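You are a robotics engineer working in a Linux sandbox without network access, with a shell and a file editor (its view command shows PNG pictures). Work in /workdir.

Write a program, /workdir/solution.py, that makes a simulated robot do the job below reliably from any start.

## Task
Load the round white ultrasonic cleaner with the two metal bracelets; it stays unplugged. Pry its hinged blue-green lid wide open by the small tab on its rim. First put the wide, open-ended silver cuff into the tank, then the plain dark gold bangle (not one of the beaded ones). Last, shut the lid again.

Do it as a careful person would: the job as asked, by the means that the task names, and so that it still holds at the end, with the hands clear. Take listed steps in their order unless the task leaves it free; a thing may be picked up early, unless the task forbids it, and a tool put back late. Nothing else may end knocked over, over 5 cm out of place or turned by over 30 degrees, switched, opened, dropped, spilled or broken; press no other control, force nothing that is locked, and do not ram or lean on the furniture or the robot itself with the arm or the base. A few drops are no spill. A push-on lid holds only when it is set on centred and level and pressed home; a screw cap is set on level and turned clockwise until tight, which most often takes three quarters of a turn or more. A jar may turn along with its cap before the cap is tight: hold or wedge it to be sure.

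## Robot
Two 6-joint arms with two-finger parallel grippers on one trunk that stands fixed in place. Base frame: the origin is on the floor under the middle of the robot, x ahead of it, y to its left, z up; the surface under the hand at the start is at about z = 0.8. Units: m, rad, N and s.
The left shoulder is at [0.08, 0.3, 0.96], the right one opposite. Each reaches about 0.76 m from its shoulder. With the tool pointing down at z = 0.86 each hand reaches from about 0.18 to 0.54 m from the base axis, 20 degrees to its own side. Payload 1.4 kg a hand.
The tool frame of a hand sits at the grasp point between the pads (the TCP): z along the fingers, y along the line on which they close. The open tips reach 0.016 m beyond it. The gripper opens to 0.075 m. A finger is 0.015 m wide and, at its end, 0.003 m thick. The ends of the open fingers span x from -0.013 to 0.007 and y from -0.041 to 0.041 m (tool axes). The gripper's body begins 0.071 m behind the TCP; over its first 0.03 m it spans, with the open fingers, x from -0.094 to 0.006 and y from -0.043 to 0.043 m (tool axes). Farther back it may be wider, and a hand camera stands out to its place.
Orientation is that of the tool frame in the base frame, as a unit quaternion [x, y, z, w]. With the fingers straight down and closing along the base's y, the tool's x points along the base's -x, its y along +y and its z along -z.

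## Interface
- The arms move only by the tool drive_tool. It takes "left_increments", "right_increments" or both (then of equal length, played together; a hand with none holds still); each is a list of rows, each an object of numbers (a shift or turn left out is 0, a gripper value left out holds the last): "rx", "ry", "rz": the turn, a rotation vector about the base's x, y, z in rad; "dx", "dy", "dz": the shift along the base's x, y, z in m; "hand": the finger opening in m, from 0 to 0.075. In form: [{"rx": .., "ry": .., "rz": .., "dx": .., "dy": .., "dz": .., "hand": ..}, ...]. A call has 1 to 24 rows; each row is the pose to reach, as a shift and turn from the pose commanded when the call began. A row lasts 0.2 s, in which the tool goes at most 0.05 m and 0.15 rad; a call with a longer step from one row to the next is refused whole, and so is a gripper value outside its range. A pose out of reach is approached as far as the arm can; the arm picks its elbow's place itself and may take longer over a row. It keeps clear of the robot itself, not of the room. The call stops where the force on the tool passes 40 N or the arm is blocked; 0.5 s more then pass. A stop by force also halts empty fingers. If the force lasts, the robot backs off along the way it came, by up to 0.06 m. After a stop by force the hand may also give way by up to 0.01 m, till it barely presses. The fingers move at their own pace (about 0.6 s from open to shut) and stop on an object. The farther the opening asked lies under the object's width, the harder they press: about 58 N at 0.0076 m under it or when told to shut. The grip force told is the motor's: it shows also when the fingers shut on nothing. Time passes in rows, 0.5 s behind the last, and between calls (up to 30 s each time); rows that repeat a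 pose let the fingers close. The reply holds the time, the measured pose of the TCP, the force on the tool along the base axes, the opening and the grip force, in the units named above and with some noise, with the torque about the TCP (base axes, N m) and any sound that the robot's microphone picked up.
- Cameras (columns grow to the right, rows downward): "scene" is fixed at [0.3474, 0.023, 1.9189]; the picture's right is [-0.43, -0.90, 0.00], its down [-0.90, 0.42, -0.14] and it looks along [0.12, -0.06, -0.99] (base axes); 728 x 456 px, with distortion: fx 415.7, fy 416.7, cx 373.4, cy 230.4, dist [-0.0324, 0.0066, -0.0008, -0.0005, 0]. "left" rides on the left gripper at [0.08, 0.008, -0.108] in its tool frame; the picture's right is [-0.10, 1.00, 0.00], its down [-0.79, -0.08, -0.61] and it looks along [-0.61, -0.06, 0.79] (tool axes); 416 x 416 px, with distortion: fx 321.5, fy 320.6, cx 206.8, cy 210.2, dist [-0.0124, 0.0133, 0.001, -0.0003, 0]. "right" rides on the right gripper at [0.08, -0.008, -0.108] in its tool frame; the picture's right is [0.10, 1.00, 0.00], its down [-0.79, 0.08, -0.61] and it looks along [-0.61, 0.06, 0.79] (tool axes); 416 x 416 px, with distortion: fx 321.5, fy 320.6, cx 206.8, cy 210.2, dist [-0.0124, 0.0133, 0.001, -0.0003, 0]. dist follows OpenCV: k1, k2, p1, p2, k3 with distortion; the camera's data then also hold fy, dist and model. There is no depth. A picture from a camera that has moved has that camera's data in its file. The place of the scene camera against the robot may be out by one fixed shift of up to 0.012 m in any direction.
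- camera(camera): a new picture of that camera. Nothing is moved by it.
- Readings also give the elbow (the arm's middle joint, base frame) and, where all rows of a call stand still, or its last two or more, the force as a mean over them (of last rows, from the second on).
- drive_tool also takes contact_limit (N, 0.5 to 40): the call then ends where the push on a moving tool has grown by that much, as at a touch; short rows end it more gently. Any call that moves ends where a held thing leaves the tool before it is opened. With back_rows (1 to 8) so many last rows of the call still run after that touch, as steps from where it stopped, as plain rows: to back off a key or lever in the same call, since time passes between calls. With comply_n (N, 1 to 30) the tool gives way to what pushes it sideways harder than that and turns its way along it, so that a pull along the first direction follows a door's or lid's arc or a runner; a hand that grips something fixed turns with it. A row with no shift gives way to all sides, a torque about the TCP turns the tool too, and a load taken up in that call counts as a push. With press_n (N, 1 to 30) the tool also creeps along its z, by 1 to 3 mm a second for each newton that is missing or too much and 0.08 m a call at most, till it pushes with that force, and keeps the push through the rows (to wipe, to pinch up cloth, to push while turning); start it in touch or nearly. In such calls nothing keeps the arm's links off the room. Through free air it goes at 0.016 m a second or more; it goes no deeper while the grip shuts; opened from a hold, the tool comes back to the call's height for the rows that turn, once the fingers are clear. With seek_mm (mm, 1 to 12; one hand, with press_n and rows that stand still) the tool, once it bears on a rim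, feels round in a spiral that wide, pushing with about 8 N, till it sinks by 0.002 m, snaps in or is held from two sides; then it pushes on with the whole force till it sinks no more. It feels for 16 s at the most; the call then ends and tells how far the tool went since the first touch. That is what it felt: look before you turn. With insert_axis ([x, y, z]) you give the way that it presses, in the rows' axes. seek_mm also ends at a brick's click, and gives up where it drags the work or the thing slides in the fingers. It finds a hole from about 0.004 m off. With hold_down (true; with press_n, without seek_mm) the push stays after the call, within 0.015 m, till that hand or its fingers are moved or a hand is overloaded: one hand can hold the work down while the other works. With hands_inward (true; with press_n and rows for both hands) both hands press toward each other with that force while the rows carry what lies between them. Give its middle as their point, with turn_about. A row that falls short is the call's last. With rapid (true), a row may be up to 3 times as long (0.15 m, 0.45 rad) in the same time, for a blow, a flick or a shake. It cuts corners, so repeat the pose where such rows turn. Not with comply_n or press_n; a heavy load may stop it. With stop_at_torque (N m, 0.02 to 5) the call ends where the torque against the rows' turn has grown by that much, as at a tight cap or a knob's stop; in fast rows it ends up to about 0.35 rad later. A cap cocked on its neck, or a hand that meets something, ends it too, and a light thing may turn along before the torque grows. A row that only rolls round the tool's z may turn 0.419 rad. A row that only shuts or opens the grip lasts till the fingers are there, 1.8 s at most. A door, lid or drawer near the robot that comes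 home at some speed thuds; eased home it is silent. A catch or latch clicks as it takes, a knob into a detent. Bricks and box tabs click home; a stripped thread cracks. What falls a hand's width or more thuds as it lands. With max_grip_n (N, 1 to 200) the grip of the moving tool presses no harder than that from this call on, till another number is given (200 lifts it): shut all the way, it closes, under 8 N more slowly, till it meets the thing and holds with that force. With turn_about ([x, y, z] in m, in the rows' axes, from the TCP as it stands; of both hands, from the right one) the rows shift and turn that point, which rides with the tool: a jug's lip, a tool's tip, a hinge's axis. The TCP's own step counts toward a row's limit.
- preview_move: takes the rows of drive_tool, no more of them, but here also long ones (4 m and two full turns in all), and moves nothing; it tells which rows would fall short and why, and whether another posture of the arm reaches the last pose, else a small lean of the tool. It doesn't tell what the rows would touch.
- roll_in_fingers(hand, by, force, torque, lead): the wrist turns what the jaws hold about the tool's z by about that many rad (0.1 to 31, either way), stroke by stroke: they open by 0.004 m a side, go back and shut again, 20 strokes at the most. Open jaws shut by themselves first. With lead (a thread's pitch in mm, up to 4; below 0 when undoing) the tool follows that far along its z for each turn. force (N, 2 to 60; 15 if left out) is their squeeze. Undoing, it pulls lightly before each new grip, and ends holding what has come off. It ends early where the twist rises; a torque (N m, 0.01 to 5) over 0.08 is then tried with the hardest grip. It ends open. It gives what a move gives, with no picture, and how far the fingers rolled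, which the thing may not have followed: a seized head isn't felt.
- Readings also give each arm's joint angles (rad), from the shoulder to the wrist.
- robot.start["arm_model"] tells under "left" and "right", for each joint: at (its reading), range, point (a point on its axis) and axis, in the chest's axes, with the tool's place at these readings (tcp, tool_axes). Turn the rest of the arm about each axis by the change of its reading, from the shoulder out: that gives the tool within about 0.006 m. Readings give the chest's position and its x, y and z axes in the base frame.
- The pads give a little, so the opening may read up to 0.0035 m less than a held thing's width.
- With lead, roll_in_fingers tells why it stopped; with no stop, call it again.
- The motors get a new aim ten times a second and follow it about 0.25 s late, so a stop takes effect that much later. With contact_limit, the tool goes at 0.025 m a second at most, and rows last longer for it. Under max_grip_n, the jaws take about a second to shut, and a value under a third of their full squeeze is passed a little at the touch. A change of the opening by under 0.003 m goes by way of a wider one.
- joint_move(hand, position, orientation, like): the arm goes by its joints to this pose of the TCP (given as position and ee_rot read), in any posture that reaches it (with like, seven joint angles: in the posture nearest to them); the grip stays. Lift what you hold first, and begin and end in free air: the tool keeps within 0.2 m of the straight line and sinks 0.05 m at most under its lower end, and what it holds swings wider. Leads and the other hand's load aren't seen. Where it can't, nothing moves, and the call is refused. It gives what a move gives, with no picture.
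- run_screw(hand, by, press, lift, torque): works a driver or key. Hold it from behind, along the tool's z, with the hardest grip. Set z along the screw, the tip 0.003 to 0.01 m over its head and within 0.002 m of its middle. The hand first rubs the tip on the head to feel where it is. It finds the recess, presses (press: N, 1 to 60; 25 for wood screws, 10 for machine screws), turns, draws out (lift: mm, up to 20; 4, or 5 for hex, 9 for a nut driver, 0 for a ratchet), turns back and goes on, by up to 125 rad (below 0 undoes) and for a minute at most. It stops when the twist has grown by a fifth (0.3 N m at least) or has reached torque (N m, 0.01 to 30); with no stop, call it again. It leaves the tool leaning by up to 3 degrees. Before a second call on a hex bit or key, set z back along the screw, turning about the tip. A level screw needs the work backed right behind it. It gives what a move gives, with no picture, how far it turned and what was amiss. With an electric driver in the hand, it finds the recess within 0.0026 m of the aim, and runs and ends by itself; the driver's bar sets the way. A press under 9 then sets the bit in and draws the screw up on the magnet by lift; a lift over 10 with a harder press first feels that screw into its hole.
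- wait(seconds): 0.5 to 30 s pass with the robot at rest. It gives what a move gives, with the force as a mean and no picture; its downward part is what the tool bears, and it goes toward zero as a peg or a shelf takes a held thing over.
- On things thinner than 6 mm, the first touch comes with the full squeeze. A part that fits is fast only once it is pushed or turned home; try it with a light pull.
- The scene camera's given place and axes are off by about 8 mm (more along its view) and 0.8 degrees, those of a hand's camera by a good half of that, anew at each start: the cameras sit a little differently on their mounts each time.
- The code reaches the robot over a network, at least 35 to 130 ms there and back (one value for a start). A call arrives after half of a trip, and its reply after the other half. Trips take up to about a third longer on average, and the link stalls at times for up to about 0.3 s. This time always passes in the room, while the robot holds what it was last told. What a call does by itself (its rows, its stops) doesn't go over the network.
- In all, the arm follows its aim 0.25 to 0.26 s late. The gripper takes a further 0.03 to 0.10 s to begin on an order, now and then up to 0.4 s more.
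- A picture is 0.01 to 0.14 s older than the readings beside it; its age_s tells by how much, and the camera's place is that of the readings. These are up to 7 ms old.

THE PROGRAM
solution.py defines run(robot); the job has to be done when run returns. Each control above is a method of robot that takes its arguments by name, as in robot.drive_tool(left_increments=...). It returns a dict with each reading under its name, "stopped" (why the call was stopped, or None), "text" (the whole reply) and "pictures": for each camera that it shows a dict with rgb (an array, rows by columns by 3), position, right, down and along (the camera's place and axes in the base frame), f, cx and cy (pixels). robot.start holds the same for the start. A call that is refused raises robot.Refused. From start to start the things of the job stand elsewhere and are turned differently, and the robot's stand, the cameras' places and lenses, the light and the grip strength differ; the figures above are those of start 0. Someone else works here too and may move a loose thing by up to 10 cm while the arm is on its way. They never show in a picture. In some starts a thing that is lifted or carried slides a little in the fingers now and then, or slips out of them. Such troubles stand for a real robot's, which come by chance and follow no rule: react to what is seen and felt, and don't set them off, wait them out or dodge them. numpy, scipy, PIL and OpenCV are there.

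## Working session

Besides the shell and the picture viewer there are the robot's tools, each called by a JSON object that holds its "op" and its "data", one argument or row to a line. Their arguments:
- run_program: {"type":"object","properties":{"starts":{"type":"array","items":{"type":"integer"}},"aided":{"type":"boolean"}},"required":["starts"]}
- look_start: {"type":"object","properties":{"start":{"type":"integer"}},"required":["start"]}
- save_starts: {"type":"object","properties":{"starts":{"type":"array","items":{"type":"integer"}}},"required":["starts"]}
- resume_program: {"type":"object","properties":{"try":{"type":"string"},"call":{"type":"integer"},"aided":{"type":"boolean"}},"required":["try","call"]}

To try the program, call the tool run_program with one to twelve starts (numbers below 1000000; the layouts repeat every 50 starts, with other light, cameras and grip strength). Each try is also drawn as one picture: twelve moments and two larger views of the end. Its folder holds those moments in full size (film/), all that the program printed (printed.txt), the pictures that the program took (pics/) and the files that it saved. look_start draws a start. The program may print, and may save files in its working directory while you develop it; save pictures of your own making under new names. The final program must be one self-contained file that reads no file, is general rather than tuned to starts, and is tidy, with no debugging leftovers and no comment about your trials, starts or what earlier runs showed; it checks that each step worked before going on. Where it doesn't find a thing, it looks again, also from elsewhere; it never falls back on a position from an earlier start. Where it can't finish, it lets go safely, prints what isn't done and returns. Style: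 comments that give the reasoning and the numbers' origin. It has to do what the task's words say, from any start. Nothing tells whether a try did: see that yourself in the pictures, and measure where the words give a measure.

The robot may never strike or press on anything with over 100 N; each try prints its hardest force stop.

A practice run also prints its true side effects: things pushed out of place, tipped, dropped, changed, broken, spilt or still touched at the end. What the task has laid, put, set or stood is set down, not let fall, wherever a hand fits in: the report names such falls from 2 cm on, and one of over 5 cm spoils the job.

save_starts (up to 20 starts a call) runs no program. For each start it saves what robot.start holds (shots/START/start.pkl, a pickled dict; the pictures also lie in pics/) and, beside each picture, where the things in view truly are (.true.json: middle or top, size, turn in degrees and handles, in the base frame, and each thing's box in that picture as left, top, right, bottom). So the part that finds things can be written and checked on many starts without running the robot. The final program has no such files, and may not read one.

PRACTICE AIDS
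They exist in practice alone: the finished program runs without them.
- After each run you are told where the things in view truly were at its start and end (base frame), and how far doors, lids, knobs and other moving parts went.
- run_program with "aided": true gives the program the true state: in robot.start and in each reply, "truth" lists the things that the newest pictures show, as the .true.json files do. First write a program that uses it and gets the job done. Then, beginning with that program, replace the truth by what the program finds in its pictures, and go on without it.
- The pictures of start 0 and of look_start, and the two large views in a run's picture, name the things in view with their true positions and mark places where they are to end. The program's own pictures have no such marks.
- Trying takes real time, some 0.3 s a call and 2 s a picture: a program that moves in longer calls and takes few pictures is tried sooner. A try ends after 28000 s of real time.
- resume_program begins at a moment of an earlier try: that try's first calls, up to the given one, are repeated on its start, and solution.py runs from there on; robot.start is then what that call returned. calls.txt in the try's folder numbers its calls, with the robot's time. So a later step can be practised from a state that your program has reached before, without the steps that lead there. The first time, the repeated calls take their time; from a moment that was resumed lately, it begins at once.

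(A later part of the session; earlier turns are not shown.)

```bash
cd /workdir/dev; cat p2_arm.py
```

```text
# ------------------------------------------------------------------------------------ arms
# A hand's pose is six numbers: the place of its fingertips, the bearing toward which the
# fingers lean, their tilt (0 is straight down, 90 level) and their roll.
TILT, ROLL = 4, 5
BRISK, SLOW = 0.035, 0.012  # the way made in a row of 0.2 s: in free air, and near things


def hand_pose(tip, heading, tilt, roll=0.0):
    return np.r_[tip, heading, tilt, roll]


def attitude(pose):
    heading, tilt, roll = pose[3:]
    return yawed(heading) @ turn([0, np.pi - np.radians(tilt), 0]) @ yawed(roll)


def backed(pose, back=0.0, up=0.0):
    return pose + np.r_[up * UP - back * level(pose[3]), 0, 0, 0]


def hand_hulls(opening):
    """Convex pieces of the fingers and their rail in the tool frame, as measured in side views."""
    end = [(5, 0, 16), (5, 2, 16), (-5, 0, 16), (-13, 0, 1), (5, 7, -10), (5, 0, -10)]
    root = [(-13, 0, 1), (5, 7, -10), (5, 30, -62), (5, 0, -62), (-70, 0, -40), (-90, 0, -62)]
    rail = [(6, y, z) for y in (-70, 70) for z in (-58, -90)]
    return [(np.array(piece) / 1000 + [0, opening / 2, 0]) * [1, side, 1]
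            for piece in (end, root) for side in (-1, 1)] + [np.array(rail) / 1000]


def hand_points(pose, opening):
    """Points all over the hand in this pose, its camera and wrist included."""
    camera = np.array(list(product((0.006, 0.1), (-0.03, 0.03), (-0.1, -0.14))))
    wrist = np.array(list(product((-0.09, 0), (-0.04, 0.04), (-0.1, -0.22))))
    points = np.vstack([np.linspace(a, b, 9) for hull in hand_hulls(opening) + [camera, wrist]
                        for a, b in combinations(hull, 2)])
    return (points - TIP) @ attitude(pose).T + pose[:3]


class Arm:
    """One arm, moved by true poses: its joints' offsets are learnt from what its camera sees."""

    JOINTS = [0, 1, 3, 4, 5, 6]  # the third of the seven readings is a dummy
    LAG = np.array([0.002, 0.010, 0.008, 0.005, 0.003, 0.004])  # rad by which friction holds each back

    def __init__(self, robot, side):
        self.robot, self.side, self.sign = robot, side, 1 if side == "left" else -1
        model = robot.start["arm_model"][side]
        chest = np.array(robot.start["chest position"])
        self.home = np.array(model["at"])[self.JOINTS]
        self.limits = np.array(model["range"])[self.JOINTS] + [0.02, -0.02]
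        self.points = np.array(model["point"])[self.JOINTS] + chest
        self.axes = np.array([unit(model["axis"][j]) for j in self.JOINTS])
        self.home_rot = Rotation.from_matrix(np.array(model["tool_axes"]).T).as_matrix()
        self.home_tip = np.array(model["tcp"]) + chest + self.home_rot @ TIP
        self.home_slope = np.cross(self.axes, self.home_tip - self.home_rot @ TIP - self.points)
        # Keep the elbow bent by 0.2 rad: a straight arm has no hold along its length.
        upper, fore = (unit(v) for v in np.diff(self.points[1:4], axis=0))
        self.limits[2, 0] = self.home[2] - np.arccos(upper @ fore) + 0.2
        # Beside the shoulder, where the arm hides nothing of the bench from the fixed camera.
        self.parking = hand_pose([0.20, 0.50 * self.sign, 0.97], 55 * self.sign, 0)
        self.still = True
        self.forget_offsets()
        self.read(robot.start)
        self.adopt_reading()
        picture = robot.start["pictures"][side]
        self.camera_place = self.rot.T @ (picture["position"] - self.tcp)
        self.camera_axes = np.array([picture[k] for k in ("right", "down", "along")]) @ self.rot
        self.calibrate_camera(picture)

    def read(self, reply):
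        self.reading = np.array(reply[self.side + "_joint angles"])[self.JOINTS]
        self.opening = reply[self.side + "_grip_width"]
        self.locate_hand()
        if reply.get("stopped"):
            self.adopt_reading()
            raise Trouble(reply["stopped"])

    def locate_hand(self):
        self.tip, self.rot, _ = self.corrected(self.reading, self.offsets)
        self.tcp = self.tip - self.rot @ TIP

    def adopt_reading(self):
        """At the start and after a stop, the commanded pose is the measured one."""
        along = self.rot[:, 2]
        heading = bearing(along) if along[2] > -0.99 else wrapped(bearing(self.rot[:, 1]) - 90)
        tilt = bearing([-along[2], along @ level(heading)])
        rest = attitude(hand_pose(self.tip, heading, tilt)).T @ self.rot
        self.aim = hand_pose(self.tip, heading, tilt, bearing(rest[:, 0]))
        self.angles, self.lead = self.reading, np.zeros(6)
        tip, rot, _ = self.forward(self.angles)
        self.command = rot, tip - rot @ TIP

    # ---- reach
    def outward(self, point):
        """The bearing of a point from the shoulder."""
        return bearing(point - self.points[0])

    def forward(self, angles):
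        """Place and turn of the fingertips by the arm's model, and how each joint changes them."""
        rot, pos, points, axes = np.eye(3), np.zeros(3), [], []
        for point, axis, change in zip(self.points, self.axes, angles - self.home):
            points.append(rot @ point + pos)
            axes.append(rot @ axis)
            joint = turn(axis * change)
            rot, pos = rot @ joint, pos + rot @ (point - joint @ point)
        tip = rot @ self.home_tip + pos
        return tip, rot @ self.home_rot, np.c_[np.cross(axes, tip - points), axes]

    def corrected(self, angles, offsets):
        """The same with joints that are off by so much. In the start's posture that only turns the hand."""
        tip, rot, slope = self.forward(angles + offsets)
        return tip - offsets @ self.home_slope, rot, slope

    def solve(self, pose):
        """Joint angles for a pose, and whether they reach it."""
        angles, goal = self.home, attitude(pose)
        weights = np.repeat([1, 0.2], 3)  # a turn counts by the hand's length
        for _ in range(25):
            tip, rot, slope = self.corrected(angles, self.offsets)
            miss, slope = weights * np.r_[pose[:3] - tip, turn_vector(goal @ rot.T)], weights * slope
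            if np.linalg.norm(miss) < 1e-4:
                return angles, True
            step = np.linalg.solve(slope @ slope.T + 1e-4 * np.eye(6), slope @ miss)
            angles = np.clip(angles + step / max(1, 2 * abs(step).max()), *self.limits.T)
        return angles, False

    def leaned(self, pose, spare=0.0):
        """The pose, tilted as much more as it takes to reach `spare` beyond it; None if too far."""
        beyond = np.r_[spare * level(self.outward(pose[:3])), 0, 0, 0]
        for more in range(30):
            tilted = pose + more * np.eye(6)[TILT]
            if self.solve(tilted + beyond)[1]:
                return tilted
        return None

    def within_reach(self, pose):
        for short in (0, 0.005, 0.01, 0.02):
            nearer = self.leaned(pose - np.r_[short * level(self.outward(pose[:3])), 0, 0, 0])
            if nearer is not None:
                return nearer
        raise Trouble(f"the {self.side} hand cannot reach {pose[:3].round(2)}")

    # ---- moves
    def commands_through(self, poses, pace):
        """Turn and place of the TCP for each row. Each joint is led by as much as it will lag."""
        steps = []
        for a, b in zip([self.aim] + poses, poses):
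            n = 1 + int(max(np.linalg.norm((b - a)[:3]) / pace, abs(b - a)[3:].max() / 6))
            steps += map(self.within_reach, np.linspace(a, b, n + 1)[1:])
        commands = [self.command]
        for self.aim in steps:
            angles = self.solve(self.aim)[0]
            change, self.angles = angles - self.angles, angles
            self.lead = np.clip(self.lead + 5 * change, -self.LAG, self.LAG)
            tip, rot, _ = self.forward(angles + self.lead)
            rot0, tcp0 = commands[-1]
            swing, shift = turn_vector(rot @ rot0.T), tip - rot @ TIP - tcp0
            # Keep to a row's limits, and slow down where a stretched elbow would have to whip round.
            n = 1 + int(max(np.linalg.norm(shift) / 0.048, np.linalg.norm(swing) / 0.14,
                            abs(change).max() / (6 * pace)))
            commands += [(turn(swing * i / n) @ rot0, tcp0 + shift * i / n) for i in range(1, n + 1)]
        return commands[1:]

    def follow(self, poses, pace=BRISK, opening=None):
        """Go through these poses by at most `pace` a row."""
        commands = self.commands_through(poses, pace)
        hand = {} if opening is None else {"hand": opening}
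        for first in range(0, len(commands), 24):
            part, (rot0, tcp0) = commands[first:first + 24], self.command
            changes = [np.r_[tcp - tcp0, turn_vector(rot @ rot0.T)].tolist() for rot, tcp in part]
            rows = [dict(zip(("dx", "dy", "dz", "rx", "ry", "rz"), change), **hand) for change in changes]
            reply = self.robot.drive_tool(**{self.side + "_increments": rows})
            self.command, self.still = part[-1], False
            self.read(reply)

    def rest(self):
        """The soft arm swings on after a move, most when stretched: wait till it is still."""
        for _ in range(3):
            if self.still:
                break
            before = self.tip
            self.read(self.robot.wait(seconds=0.5))
            self.still = np.linalg.norm(self.tip - before) < 0.003

    def settle(self, pose, tries=3, landing=False):
        """Go to a pose, then aim past it by what the joints' friction has left over.

        In a landing, too low is as good as right: it only means a light touch.
        """
        self.follow([pose], SLOW)
        for _ in range(tries):
            self.rest()
            miss = pose[:3] - self.tip
            if landing:
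                miss[2] = min(miss[2], 0)
            if np.linalg.norm(miss) < 0.003:
                break
            # The cap keeps the push at a few newtons where the tips already bear on something.
            past = np.clip(self.aim[:3] + 0.8 * miss - pose[:3], -0.012, 0.012)
            self.follow([np.r_[pose[:3] + past, self.aim[3:]]], 0.004)

    def travel(self, pose, opening=None):
        """Go to a pose by way of a height at which hand and load clear the cleaner's body."""
        lifted = [backed(p, up=max(0, BENCH + 0.16 - p[2])) for p in (self.aim, pose)]
        self.follow(lifted + [pose], opening=opening)

    def grip(self, opening):
        self.follow([self.aim], opening=opening)

    def holding(self):
        """Shut on a bracelet's wall the fingers read 1.4 to 4.6 mm, on nothing 0."""
        return 0.0005 < self.opening < 0.012

    def in_hand(self, fit):
        """The same pose in the tool frame."""
        return Fit(fit.score, self.rot.T @ fit.rot, self.rot.T @ (fit.pos - self.tcp))

    def park(self):
        if not np.allclose(self.aim[:3], self.parking[:3]):
            self.travel(self.parking)

    # ---- the hand's camera
    def calibrate_camera(self, picture):
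        """The camera sits up to 15 mm off its stated place: the open fingers in it tell how far."""
        view = View(picture, self.camera_place, self.camera_axes)
        fingers = view.fit(fingers_outline(self.opening), np.eye(3), np.zeros(3), 0.01, 0.3)
        self.calibrated = fingers.score > 0.95  # their sharp dark edges score over 1.05
        if self.calibrated:
            self.camera_place = self.camera_place - fingers.pos

    def look(self):
        self.rest()
        picture = self.robot.camera(camera=self.side)["pictures"][self.side]
        if not self.calibrated and self.opening > 0.03:
            self.calibrate_camera(picture)
        view = View(picture, self.tcp + self.rot @ self.camera_place, self.camera_axes @ self.rot.T)
        for hull in hand_hulls(self.opening):
            view.hide(hull @ self.rot.T + self.tcp)
        return view

    def forget_offsets(self):
        """By the camera, the wrist's pitch and roll are off by some degrees, the other joints hardly."""
        self.offsets, self.doubt = np.zeros(6), np.radians([0.4, 0.4, 0.4, 4, 0.4, 2.5])

    def search(self, view, outline, guess, spread):
        """Fit a standing thing; as long as the wrist's offset is unknown, try several."""
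        fits = []
        for droop in (-5, 2, 9) if not self.offsets.any() else (0,):
            tip, rot, _ = self.corrected(self.reading, self.offsets + np.radians([0, 0, 0, droop, 0, 0]))
            seeming = self.rot @ rot.T
            fits.append(view.fit(outline, seeming @ guess.rot, self.tip + seeming @ (guess.pos - tip),
                                 [spread, spread, 0.01], 3))
        return best_of(fits)

    def learn(self, fit):
        """A standing thing that seems to lean or float shows the joints' offsets. Gives its true pose."""
        lean = np.cross(fit.rot[:, 2], UP)
        sag = BENCH - (self.tip + turn(lean) @ (fit.pos - self.tip))[2]
        weights = 1 / np.array([0.004, 0.02, 0.02])  # a fit is good to 4 mm and about a degree
        slope = weights * (self.forward(self.reading)[2][:, 2:5] - self.home_slope[:, 2:] * [1, 0, 0])
        self.offsets = self.offsets + np.linalg.solve(slope @ slope.T + np.diag(self.doubt ** -2),
                                                      slope @ (weights * [sag, *lean[:2]]))
        self.doubt = np.minimum(self.doubt, 0.02)  # what the load's change with posture leaves
        rot, pos = self.rot.T @ fit.rot, self.rot.T @ (fit.pos - self.tip)
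        self.locate_hand()
        # What lean remains is taken out about the fingertips, so that their way to the thing is right.
        hand = turn(np.cross(self.rot @ rot[:, 2], UP)) @ self.rot
        return Fit(fit.score, yawed(bearing(hand @ rot[:, 0])), self.tip + hand @ pos)
```

```bash
cd /workdir/dev; cat p3_job.py; cat p9_dev.py
```

```text
# --------------------------------------------------------------------------------- finding
def lid_angle(view, cleaner, angles):
    return max(angles, key=lambda angle: view.score(lid_outline(angle), cleaner.rot, cleaner.pos))


def covered(view, cleaner):
    """Whether the front of the tank's mouth has the lid's green (0.45) or the steel's (under 0)."""
    front = moved(circle(0.05, RIM_Z, 20, gap=2.4), cleaner.rot, cleaner.pos)[:, :3]
    return np.median(view.tone(front)[:, 1]) > 0.2


def find_cleaner(view, known, by_hand):
    """The cleaner and its lid's angle, seen from above: rims give the place, console the turn."""
    sway = 3 if by_hand else 0.3  # a hand's camera is aimed much less exactly than the fixed one

    def drawn_on(angle, rot, pos, widely=False):
        guess = cleaner_outline(angle), rot, pos, [0.01, 0.01, 0.003 * sway], [sway, sway, 5]
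        return view.fit(*guess) if widely else view.refine(*guess, (5, 4, 3, 2, 2))

    found = []
    rims = np.vstack([circle(radius, RIM_Z, 30) for radius in (BODY_R, TANK_R)])
    places = list(view.scan(rims, 0.005, 3)) + ([known.pos] if known else [])
    for place in places:
        bare = known and not covered(view, known._replace(pos=place))
        # Seen from beyond the hinge, a raised lid may cover the mouth just as a shut one does.
        if bare or known and unit(view.eye - place) @ known.rot[:, 0] > 0.3:
            # The lid rests either shut or, held by its hinge's friction, more than half open.
            fit, raised = drawn_on(None, known.rot, place, by_hand), range(45, 101)
            fit = drawn_on(lid_angle(view, fit, raised), fit.rot, fit.pos)
            found.append((fit, lid_angle(view, fit, raised)))
        if not bare:
            rot = best_yaw(view, cleaner_outline(0), np.eye(3), place, 6, 2)
            fit = drawn_on(0, rot, place, by_hand)
            # Tab and knuckle look alike, so the opposite turn gets its chance too.
            found += [(drawn_on(0, fit.rot @ yawed(a), fit.pos, by_hand), 0) for a in (0, 180)]
    # The lid's own outline makes up half the score, as it alone tells its states apart.
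    found = [(Fit((score + view.score(lid_outline(angle), rot, pos)) / 2, rot, pos), angle)
             for (score, rot, pos), angle in found]
    return max(found, key=lambda pair: pair[0].score, default=(Fit(0, None, None), None))


def tank_pattern(view, cleaner):
    """The fine detail seen through the tank's mouth, on a 2 mm grid; the bare tank has none."""
    x, y = np.meshgrid(*[np.arange(-0.056, 0.057, 0.002)] * 2)
    inside = (np.hypot(x, y) < TANK_R - 0.008).astype("f4")
    bright = view.tone(cleaner.pos + np.dstack([x, y, np.full_like(x, RIM_Z)]))[..., 0]
    fine, coarse = (cv2.GaussianBlur(bright * inside, (0, 0), s) / (cv2.GaussianBlur(inside, (0, 0), s) + 1e-6)
                    for s in (0.7, 3))
    return (fine - coarse)[inside > 0]


def other_than(kind):
    return BANGLE if kind is CUFF else CUFF


def warmth(view, kind, fit):
    """How warm the colour of a bracelet's wall is: 0.2 or more on either metal, 0 on a shadow."""
    wall = moved(circle(kind.radius, 0.75 * kind.height, 24, kind.gap), fit.rot, fit.pos)
    _, green_over_red, green_over_blue = view.tone(wall[:, :3]).T
    return np.median(green_over_blue - green_over_red)


def find_bracelets(view, kind, cleaner):
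    """Smooth-walled rings of this kind on the bench, seen from above; the likeliest first."""
    def match(model, place):
        ring, whole = bracelet_outline(model._replace(gap=0)), bracelet_outline(model)
        spread = [0.01, 0.01, 0.001]
        fit = best_of(view.refine(ring, np.eye(3), place + nudge, spread, 0.3, (3, 2, 1.5))
                      for nudge in np.vstack([np.zeros(3), circle(0.003, 0, 4)[:, :3]]))
        if model.gap:
            rot = best_yaw(view, whole, fit.rot, fit.pos, 15)
            fit = view.refine(whole, rot, fit.pos, spread, [0.3, 0.3, 10], (2, 1.5))
        return fit

    found = []
    for place in view.scan(np.vstack([circle(0.0285, z, 24) for z in (0, 0.02)]), 0.003, 10):
        if np.linalg.norm((place - cleaner.pos)[:2]) > BODY_R + 0.015:
            fit, other = match(kind, place), match(other_than(kind), place)
            bright, *colour = view.tone(place + circle(0.044, 0, 48)[:, :3]).T
            bare = np.mean((bright > -0.55) & (np.abs(colour).max(0) < 0.15))  # bench, lit or shaded
            # It counts less if the other bracelet suits it better, amid clutter, and if colourless.
            doubts = [2 * (other.score - fit.score), 0.4 * (0.5 - bare),
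                      2 * (0.15 - warmth(view, kind, fit))]
            found.append(fit._replace(score=fit.score - np.maximum(doubts, 0).sum()))
    return sorted(found, key=lambda fit: -fit.score)


# -------------------------------------------------------------------------------- planning
FORK = 0.05         # finger opening that cages the 40 x 7 mm tab loosely at any slant
STRADDLE = 0.04     # one finger near a bracelet's middle, the other outside its wall
RELEASE = 0.014     # frees a bracelet's wall and still fits into the tank
CARRY_TILT = 30     # keeps the fingers' broad backs 3 cm off the open lid
WIDE_OPEN = 97      # 3 short of the hinge's stop, against which the cleaner would be shoved


def fork_pose(arm, cleaner, angle, shutting, back=0.0, slack=0.0):
    """The open hand round the lid's tab, with the lower finger `slack` short of bearing it.

    The higher the lid, the more the hand comes from the side: from in front the arm could not
    get its upper finger behind the tab.
    """
    lid = cleaner.rot @ lid_frame(angle)[0]
    # The hand's error changes along the arc, so the finger's 12 mm of hold grow to 17 on the way up.
    hold = 0.012 if shutting else 0.012 + 0.005 * angle / WIDE_OPEN
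    tab = cleaner.pos + cleaner.rot @ HINGE + lid @ [hold - TAB_END, 0, -0.005 - slack]
    # The hinge holds the lid above about 55 degrees and lets it sink below that. So in shutting,
    # first the upper finger belongs at the tab, to pull, and then the lower one, to ease it home.
    pulling = np.clip((angle - 15) / 30, 0, 1) if shutting else 0
    pose = hand_pose(tab, bearing(cleaner.rot[:, 0]) - (22 + 0.26 * angle) * arm.sign, 76)
    for _ in range(2):  # once more, since the reach may change the tilt
        across = attitude(hand_pose(tab, *pose[3:ROLL])).T @ lid[:, 2] * arm.sign
        pose[ROLL] = wrapped(bearing(across) - 90)
        gape = attitude(pose)[:, 1] * arm.sign * FORK
        deeper = lid @ ([0.005, 0, 0] - (gape @ lid) * [1, 1, 0])
        pose[:3] = tab + gape / 2 + pulling * deeper - back * attitude(pose)[:, 2]
        leaned = arm.leaned(pose, 0.003)
        pose = pose if leaned is None else leaned
    return pose


def clearance(points, cleaner):
    """How near these points come to the cleaner, its console or its open lid."""
    p = (points - cleaner.pos) @ cleaner.rot
    body = np.maximum(np.hypot(p[:, 0], p[:, 1]) - BODY_R, p[:, 2] - RIM_Z)
    console = np.maximum(CONSOLE[0] - p, p - CONSOLE[1]).max(1)
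    q = p - HINGE - [0.005, 0, HINGE[0]]
    lid = np.maximum(np.hypot(q[:, 1], q[:, 2]) - BODY_R, abs(q[:, 0]) - 0.01)
    return min(body.min(), console.min(), lid.min())


def pinch_pose(arm, kind, ring, cleaner, gap_known=True):
    """Where to pinch a bracelet's wall: away from its gap, with room for the hand."""
    options = []
    for side in (-90, 90):
        for swing in range(-60, 61, 15):
            heading = arm.outward(ring.pos) + swing
            # The tilted pads meet the wall 4 mm behind their tips.
            tip = ring.pos + kind.radius * level(heading + side) + 0.004 * level(heading) + 0.3 * kind.height * UP
            pose = arm.leaned(hand_pose(tip, heading, CARRY_TILT), 0.005)
            if pose is None:
                continue
            hand = hand_points(pose, STRADDLE)
            room = min(clearance(hand + up * UP, cleaner) for up in (0, 0.05, 0.1, 0.15))
            from_gap = abs(wrapped(heading + side - bearing(ring.rot[:, 0]))) if kind.gap and gap_known else 180
            # Each shortfall counts in units of what is still harmless.
            faults = [(0.035 - room) / 0.015, (100 - from_gap) / 25, (pose[TILT] - CARRY_TILT) / 8, abs(swing) / 60]
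            if room > 0.003:
                options.append(((np.maximum(faults, 0) ** 4).sum() - 0.01 * room, pose))
    if not options:
        raise Trouble(f"the {kind.name} is out of reach")
    return min(options, key=lambda option: option[0])[1]


def bracelet_points(kind, fit, margin):
    rims = np.vstack([circle(kind.radius + margin, z, 24) for z in (0, kind.height)])
    return moved(rims, fit.rot, fit.pos)[:, :3]


def tank_pose(arm, kind, held, cleaner, height):
    """The bracelet at that height, and it and what is sunk of the fingers centred in the tank."""
    middle = cleaner.pos + height * UP
    pose = arm.leaned(hand_pose(middle + 0.015 * UP, arm.outward(middle), CARRY_TILT), 0.018)
    if pose is None:
        raise Trouble("the tank is out of reach")
    # The bracelet gets the wider berth: it could catch on the rim, where a finger would slide off.
    ring, berth = ((bracelet_points(kind, held, margin) - TIP) @ attitude(pose).T for margin in (0, 0.008))
    lowest = min(ring[:, 2].min(), 0)
    hand = hand_points(pose, RELEASE) - pose[:3]
    sunk = (np.linalg.norm(hand, axis=1) < 0.073) & (hand[:, 2] - lowest + height < RIM_Z + 0.005)
    centre = cv2.minEnclosingCircle(1000 * np.vstack([berth, hand[sunk]])[:, :2].astype("f4"))[0]
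    pose[:3] = middle - np.r_[np.array(centre) / 1000, lowest]
    return pose


# --------------------------------------------------------------------------------- the job
ROUGH, FINE = 0.024, 0.008  # doubt about a place seen by the fixed camera, and by the hand's
MATCH = 0.6                 # from close by, true outlines score 0.7 to 1.2
# Vantages for a hand: fingertips ahead, to the arm's side, over the bench; and the tilt.
OVER_MIDDLE = [(0.26, 0.03, 0.29, 30), (0.33, 0.06, 0.28, 25)]
OVER_SIDES = [(0.30, 0.20, 0.20, 0), (0.43, 0.20, 0.20, 12)]


def sight_cleaner(arm, view, outline, guess, spread):
    fit = arm.search(view, outline, guess, spread)
    if fit.score < MATCH:
        raise Trouble("the cleaner is not where it was seen")
    return arm.learn(fit)


def sight_chink(view, cleaner):
    """Whether a slightly raised lid suits a side view better than a shut one."""
    shut, *raised = (view.fit(cleaner_outline(angle), cleaner.rot, cleaner.pos, 2 * FINE, 3).score
                     for angle in (0, 6, 12, 20))
    return max(raised) > max(shut, MATCH)


def sight_bracelet(arm, kind, guess, spread):
    view = arm.look()

    def with_gap(model, fit):
        whole = bracelet_outline(model)
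        rot = best_yaw(view, whole, fit.rot, fit.pos, 5)
        return view.refine(whole, rot, fit.pos, 0.003, [2, 2, 10], (4, 3, 2, 2))

    # The gap may not be where it is thought to be, so a closed ring is sought as well.
    shapes = [bracelet_outline(kind._replace(gap=gap)) for gap in {0, kind.gap}]
    ring = best_of(with_gap(kind, arm.search(view, shape, guess, spread)) for shape in shapes)
    other = other_than(kind)
    rival = view.fit(bracelet_outline(other._replace(gap=0)), ring.rot, ring.pos, 0.015, 4)
    right_shape = ring.score > max(MATCH, with_gap(other, rival).score)
    if not (right_shape and kind.coolest < warmth(view, kind, ring) < kind.warmest):
        raise Trouble(f"the {kind.name} is not where it was seen")
    return arm.learn(ring)


def sight_held(arm, view, kind, held):
    """How the bracelet now sits in the hand (tool frame); it may have slid."""
    if not arm.holding():
        raise Trouble(f"the {kind.name} is not in the hand")
    fit = view.fit(bracelet_outline(kind), arm.rot @ held.rot, arm.tcp + arm.rot @ held.pos, 0.005, 7)
    return arm.in_hand(fit) if fit.score > MATCH else held


class Job:
    def __init__(self, robot):
        self.robot = robot
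        self.arms = [Arm(robot, "left"), Arm(robot, "right")]
        self.scene = self.cleaner = self.lid = self.tank = None  # as of the last survey
        self.seen_close = None          # the cleaner as a hand's camera has just found it
        self.scene_error = np.zeros(3)  # by how much the fixed camera disagreed with that
        self.aside = 0                  # a new attempt looks from a slightly different place
        self.misses = []                # places where a bracelet was sought in vain
        self.pinch = None               # where the bracelet in hand was taken from
        self.brought = False            # whether it got as far as over the tank
        self.ajar = False               # the lid as seen from the side after shutting

    def nearest_arm(self, point):
        return min(self.arms, key=lambda arm: np.linalg.norm(point - arm.points[0]))

    def persist(self, action, done):
        """Repeat a step till a look from above shows it done."""
        for attempt in range(8):
            if done():
                return
            self.aside = 0.012 * (attempt % 3)
            try:
                action()
            except Trouble as trouble:
                print(f"Looking again: {trouble}.")
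                if attempt % 2:
                    for arm in self.arms:
                        arm.forget_offsets()  # they may have come from a false fit
            self.survey()
        if not done():
            raise Trouble("eight attempts failed")

    def withdraw(self):
        """Lay back what a hand still holds, and take both hands out of the way."""
        for arm in self.arms:
            for _ in range(3):
                try:
                    if arm.holding():
                        arm.travel(backed(self.pinch, up=0.025))
                        arm.settle(self.pinch, landing=True)
                        arm.grip(RELEASE)
                    arm.park()
                    break
                except (Trouble, self.robot.Refused) as trouble:
                    print(f"The {arm.side} hand was held up: {trouble}.")

    # ---- looking from above
    def views(self, vantages):
        """The fixed camera's picture and, only if asked further, those of the hands."""
        yield self.scene, False
        for arm, (ahead, outward, height, tilt) in product(self.arms, vantages):
            vantage = hand_pose([ahead, outward * arm.sign, BENCH + height], 0, tilt)
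            arm.travel(vantage, opening=0.075)
            view = arm.look()
            arm.park()
            yield view, True

    def survey(self):
        """With the hands clear, find the cleaner, its lid's angle and the look of its tank."""
        self.withdraw()
        self.scene = View(self.robot.camera(camera="scene")["pictures"]["scene"], zoom=2)
        self.scene.eye += self.scene_error
        for view, by_hand in self.views(OVER_MIDDLE):
            fit, self.lid = find_cleaner(view, self.cleaner, by_hand)
            if fit.score > (0.8 if by_hand else 0.55):  # between true fits and other round things
                break
        else:
            raise Trouble("the cleaner is nowhere to be seen")
        mouth = fit.pos + fit.rot[:, 2] * RIM_Z
        if self.seen_close and not by_hand:
            error = (self.seen_close.pos - mouth) * [1, 1, 0]
            self.scene_error += error
            self.scene.eye += error
            mouth += error
        self.seen_close = None
        self.cleaner = Fit(fit.score, yawed(bearing(fit.rot[:, 0])), np.r_[mouth[:2], BENCH])
        self.tank = tank_pattern(self.scene, self.cleaner)

    def locate(self, kind):
        """The bracelet's likeliest place; each close look that missed it there counts against it."""
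        def merit(ring):
            return ring.score - 0.15 * sum(np.linalg.norm(ring.pos - p) < 0.02 for p in self.misses)

        best = Fit(0, None, np.zeros(3))
        for view, by_hand in self.views(OVER_SIDES):
            best = max([best] + find_bracelets(view, kind, self.cleaner), key=merit)
            if merit(best) > (0.8 if by_hand else 0.42):  # from afar it is only 25 pixels wide
                return best
        if merit(best) < MATCH:
            raise Trouble(f"the {kind.name} is nowhere to be seen lying flat")
        return best

    # ---- the lid
    def swing_lid(self, goal):
        """Take the tab between the open fingers and lead it round the hinge to that angle."""
        arm, cleaner, start = self.nearest_arm(self.cleaner.pos), self.cleaner, self.lid

        def fork(angle, back=0.0, slack=0.0):
            # A tab that was missed gets up to 6 mm more of the fingers.
            return fork_pose(arm, cleaner, angle, goal < start, back - self.aside / 4, slack)

        if start:  # at a raised lid the camera sees nothing of the body
            outline, near, slack = lid_outline(start), 0.085, 0.002
        else:      # at a shut one the lower finger goes in well under the tab, not to butt it
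            outline, near, slack = cleaner_outline(0), 0.05, 0.018
        vantage = backed(fork(start, 0.12), self.aside, self.aside)
        vantage[:3] += 0.035 * attitude(vantage)[:, 0]  # to the side, where the fingers hide less
        arm.travel(vantage, opening=FORK)
        cleaner = sight_cleaner(arm, arm.look(), outline, cleaner, ROUGH + self.aside)
        try:
            arm.settle(fork(start, near, slack), tries=1)
            cleaner = sight_cleaner(arm, arm.look(), outline, cleaner, FINE)
            if not start:
                self.seen_close = cleaner
            arm.settle(fork(start, 0, slack), tries=1)
            arm.follow([fork(a) for a in np.linspace(start, max(goal, 10), 17)], SLOW)
            if not goal:
                arm.follow([fork(0), fork(0, 0, 0.018)], 0.0022)  # eased home at 1 cm a second
        finally:
            arm.follow([arm.aim - np.r_[0.08 * attitude(arm.aim)[:, 2], 0, 0, 0]], SLOW)
        if not goal:
            self.ajar = sight_chink(arm.look(), cleaner)

    def open_lid(self):
        self.persist(lambda: self.swing_lid(WIDE_OPEN), lambda: self.lid > WIDE_OPEN - 10)

    def shut_lid(self):
        self.persist(lambda: self.swing_lid(0), lambda: self.lid == 0)
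        if self.ajar:
            raise Trouble("something keeps the lid ajar, and it is not to be forced")

    # ---- the bracelets
    def pick_up(self, kind):
        """Pinch a bracelet's wall and lift it; gives the arm, and its pose in the tool frame."""
        ring = self.locate(kind)
        arm = self.nearest_arm(ring.pos)
        self.misses.append(ring.pos)  # until the close look has confirmed it
        pinch = pinch_pose(arm, kind, ring, self.cleaner, gap_known=False)
        arm.travel(backed(pinch, 0.035, 0.065 + self.aside), opening=STRADDLE)
        ring = sight_bracelet(arm, kind, ring, ROUGH + self.aside / 2)
        self.misses.pop()
        pinch = pinch_pose(arm, kind, ring, self.cleaner)
        arm.settle(backed(pinch, 0.015, 0.04), tries=1)
        closer = sight_bracelet(arm, kind, ring, FINE)
        pinch[:3] += closer.pos - ring.pos

        arm.follow([backed(pinch, up=0.028)], SLOW)  # the tips just clear the taller wall
        arm.settle(pinch, landing=True)
        arm.rest()
        held, self.pinch, self.brought = arm.in_hand(closer), pinch, False
        arm.grip(0)
        arm.follow([backed(pinch, up=0.025)], SLOW)
        return arm, sight_held(arm, arm.look(), kind, held)

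    def carry_in(self, arm, kind, held):
        """Take the bracelet over the tank from wherever it is, aim there and set it down."""
        hover = backed(tank_pose(arm, kind, held, self.cleaner, RIM_Z + 0.04 + self.aside), 0.012)
        lifted = backed(arm.aim, up=hover[2] - arm.aim[2])
        before_lid = backed(lifted, max(0, (lifted - hover)[:3] @ self.cleaner.rot[:, 0]))
        arm.follow([lifted, before_lid, hover], 0.03)
        view = arm.look()
        held = sight_held(arm, view, kind, held)
        view.hide(bracelet_points(kind, held, 0.002) @ arm.rot.T + arm.tcp)
        cleaner = sight_cleaner(arm, view, mouth_outline(self.lid), self.cleaner, 2 * FINE)
        self.brought = True
        # Aim a little under the floor, or under the top of the cuff, so that it comes to bear.
        bed = FLOOR_Z - 0.003 if kind is CUFF else FLOOR_Z + CUFF.height - 0.008
        over, entered, down = (tank_pose(arm, kind, held, cleaner, height)
                               for height in (RIM_Z + 0.02, RIM_Z - 0.02, bed))
        arm.follow([over, entered], SLOW)
        arm.settle(down, tries=1, landing=True)
        if arm.tip[2] > down[2] + 0.018:  # caught on the rim it would be 4 cm too high
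            raise Trouble(f"the {kind.name} does not go down into the tank")
        arm.grip(RELEASE)
        arm.follow([backed(down, up=0.035), hover], SLOW)

    def transfer(self, kind):
        if self.lid <= WIDE_OPEN - 10:  # it has sunk meanwhile
            self.open_lid()
        arm, held = self.pick_up(kind)
        try:
            self.carry_in(arm, kind, held)
        except Trouble as trouble:
            if not arm.holding():
                raise
            print(f"Aiming again: {trouble}.")
            self.carry_in(arm, kind, held)

    def tank_change(self, before):
        return np.percentile(abs(self.tank - before), 97)  # a rim covers few of the pixels

    def load(self, kind):
        before, self.misses, self.pinch = self.tank, [], None

        def loaded():
            """Two of three signs must agree: brought to the tank, seen in it, gone from the bench."""
            if self.pinch is None:
                return False
            shows = self.tank_change(before) > 0.045  # grain makes under 0.04
            if shows == self.brought:
                return shows
            return all(ring.score < 0.55 for ring in find_bracelets(self.scene, kind, self.cleaner))

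        self.persist(lambda: self.transfer(kind), loaded)


def run(robot):
    job = Job(robot)
    steps = [("find the cleaner", job.survey),
             ("open the lid", job.open_lid),
             ("put the silver cuff in", lambda: job.load(CUFF)),
             ("put the gold bangle in", lambda: job.load(BANGLE)),
             ("shut the lid", job.shut_lid)]
    for number, (_, step) in enumerate(steps):
        try:
            step()
        except (Trouble, robot.Refused) as trouble:
            job.withdraw()
            left_undone = ", ".join(name for name, _ in steps[number:])
            print(f"Giving up: {trouble}. Not done: {left_undone}.")
            return
    print("Both bracelets are in the tank and the lid is shut.")


# ---- development logging (not part of the final program)
import pickle, time
_run = run
_LOG = []
def _wrap(cls, name, fmt):
    f = getattr(cls, name)
    def g(self, *a, **k):
        r = f(self, *a, **k); fmt(self, r, *a, **k); return r
    setattr(cls, name, g)
_TXT = []
def _say(*a): _TXT.append(' '.join(map(str, a)))
_N = [0]
def _draw(v, f, outline, rot, pos, *a, **k):
    im = cv2.resize(v.rgb, None, fx=2, fy=2, interpolation=cv2.INTER_CUBIC)
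    for u in v.project(v.placed(outline, f.rot, f.pos)[0]):
        cv2.circle(im, tuple((np.clip(u * 2 + .5, -99, 9999) * 4).astype(int).tolist()), 7, (255, 0, 0), -1, cv2.LINE_AA, 2)
    _N[0] += 1; nm = outline.__qualname__.split('_')[0]
    cv2.putText(im, f'{f.score:.2f}', (10, 800), 0, 2, (255, 255, 0), 4)
    cv2.imwrite(f'fit{_N[0]:02d}_{nm}.jpg', im[..., ::-1])
    _say('   FIT', _N[0], nm, round(f.score, 2), ((f.pos - pos) * 1000).round(1), np.degrees(turn_vector(f.rot @ rot.T)).round(1))
_wrap(View, 'fit', _draw)
_T = {}
def _truth():
    l, c = _T.get('cleaner lid'), _T.get('ultrasonic cleaner')
    return f" | lid {l['now']} " + ' '.join(_new(n[0], f"{_T[n]['centre']}{_T[n].get('yaw')}/{_T[n].get('tilt')}") for n in ('ultrasonic cleaner', 'silver cuff', 'gold bangle') if n in _T) if l and c else ''
_O = {}
def _new(k, v):
    o = _O.get(k); _O[k] = v; return '' if o == v else k + v
_wrap(Arm, 'follow', lambda s, r, *a, **k: _say(s.side[0], 'aim', s.aim[:3].round(3), s.aim[3:].round(0), 'err', ((s.tip - s.aim[:3]) * 1000).round(0), 'w', s.opening, _truth()))
_wrap(Job, 'tank_change', lambda s, r, *a: r and (_say('   tank', r), print('t%.3f' % r, end=' ')))
_wrap(Job, 'survey', lambda s, r, *a: (_say('   survey', s.lid, s.cleaner.score, s.cleaner.pos), print('L%d' % s.lid, end=' ')))
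_wrap(Arm, 'learn', lambda s, r, f: _say('   learn', s.side[0], np.degrees(s.offsets).round(1), r.pos.round(4), round(bearing(r.rot[:, 0]), 1), round(r.score, 2)))
_wrap(Arm, 'rest', lambda s, r: _say('   rest', ((s.tip - s.aim[:3]) * 1000).round(0)))
class _Robot:
    def __init__(s, r): s._r = r; s.start = r.start; s.Refused = r.Refused; s.n = 0
    def __getattr__(s, name):
        def call(**k):
            r = getattr(s._r, name)(**k); s.n += 1; _LOG.append((name, k, r))
            for t in r.get('truth', []): _T[t['name']] = t
            x = [l for l in r['text'].split('\n') if not l.startswith(('left', 'right', 'chest', 'time', 'truth', 'taken', 'stops so'))]
            if x: _say('   !!', s.n, x); print('!!', s.n, str(x)[:150])
            if name == 'camera': _say('   cam', s.n, k['camera'], _truth())
            return r
        return call
def run(robot):
    np.set_printoptions(suppress=True, linewidth=200)
    _LOG.append(('start', {}, robot.start))
    for t in robot.start.get('truth', []): _T[t['name']] = t
    try: _run(_Robot(robot))
    finally:
        pickle.dump(_LOG, open('log.pkl', 'wb')); open('trace.txt', 'w').write('\n'.join(_TXT) + '\n')
```

```bash
cd /workdir/dev; awk 'length>100{print FILENAME":"FNR": "length}' p1_see.py p2_arm.py p3_job.py | tr '\n' ' '; ls /workdir; ls /workdir/dev
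```

```text
p1_see.py:236: 104 p1_see.py:239: 102 p1_see.py:241: 101 p1_see.py:243: 101 p1_see.py:274: 106 p1_see.py:299: 103 p1_see.py:310: 103 p1_see.py:325: 101 p1_see.py:332: 103 p1_see.py:343: 112 p1_see.py:353: 109 p2_arm.py:45: 103 p2_arm.py:112: 108 p2_arm.py:122: 101 p2_arm.py:160: 101 p2_arm.py:163: 101 p2_arm.py:173: 106 p2_arm.py:244: 105 p2_arm.py:251: 105 p2_arm.py:253: 102 p2_arm.py:258: 106 p2_arm.py:262: 102 p2_arm.py:268: 103 p3_job.py:49: 111 p3_job.py:82: 101 p3_job.py:105: 101 p3_job.py:140: 114 p3_job.py:146: 112 p3_job.py:148: 116 p3_job.py:168: 107 p3_job.py:222: 102 p3_job.py:306: 101 p3_job.py:422: 102 __pycache__
dev
pics
runs
shots
solution.py
start0
audit.py
build.sh
cal.pkl
data.py
data2.py
dev_list.py
dry.py
e1.py
e2.py
e3.py
e4.py
eyes.py
hook_drop.py
lg.py
lib0.py
mont.py
p1_see.py
p2_arm.py
p3_draft.py
p3_job.py
p3_old.py
p9_dev.py
pnp.py
rows.pkl
t1.py
t10.py
t11.py
t12.py
t13.py
t14.py
t15.py
t16.py
t17.py
t18.py
t19.py
t2.py
t20.py
t21.py
t22.py
t23.py
t24.py
t25.py
t3.py
t4.py
t5.py
t6.py
t7.py
t8.py
t9.py
t9b.py
t_fing.py
t_reach.py
views.pkl
vis.py
```

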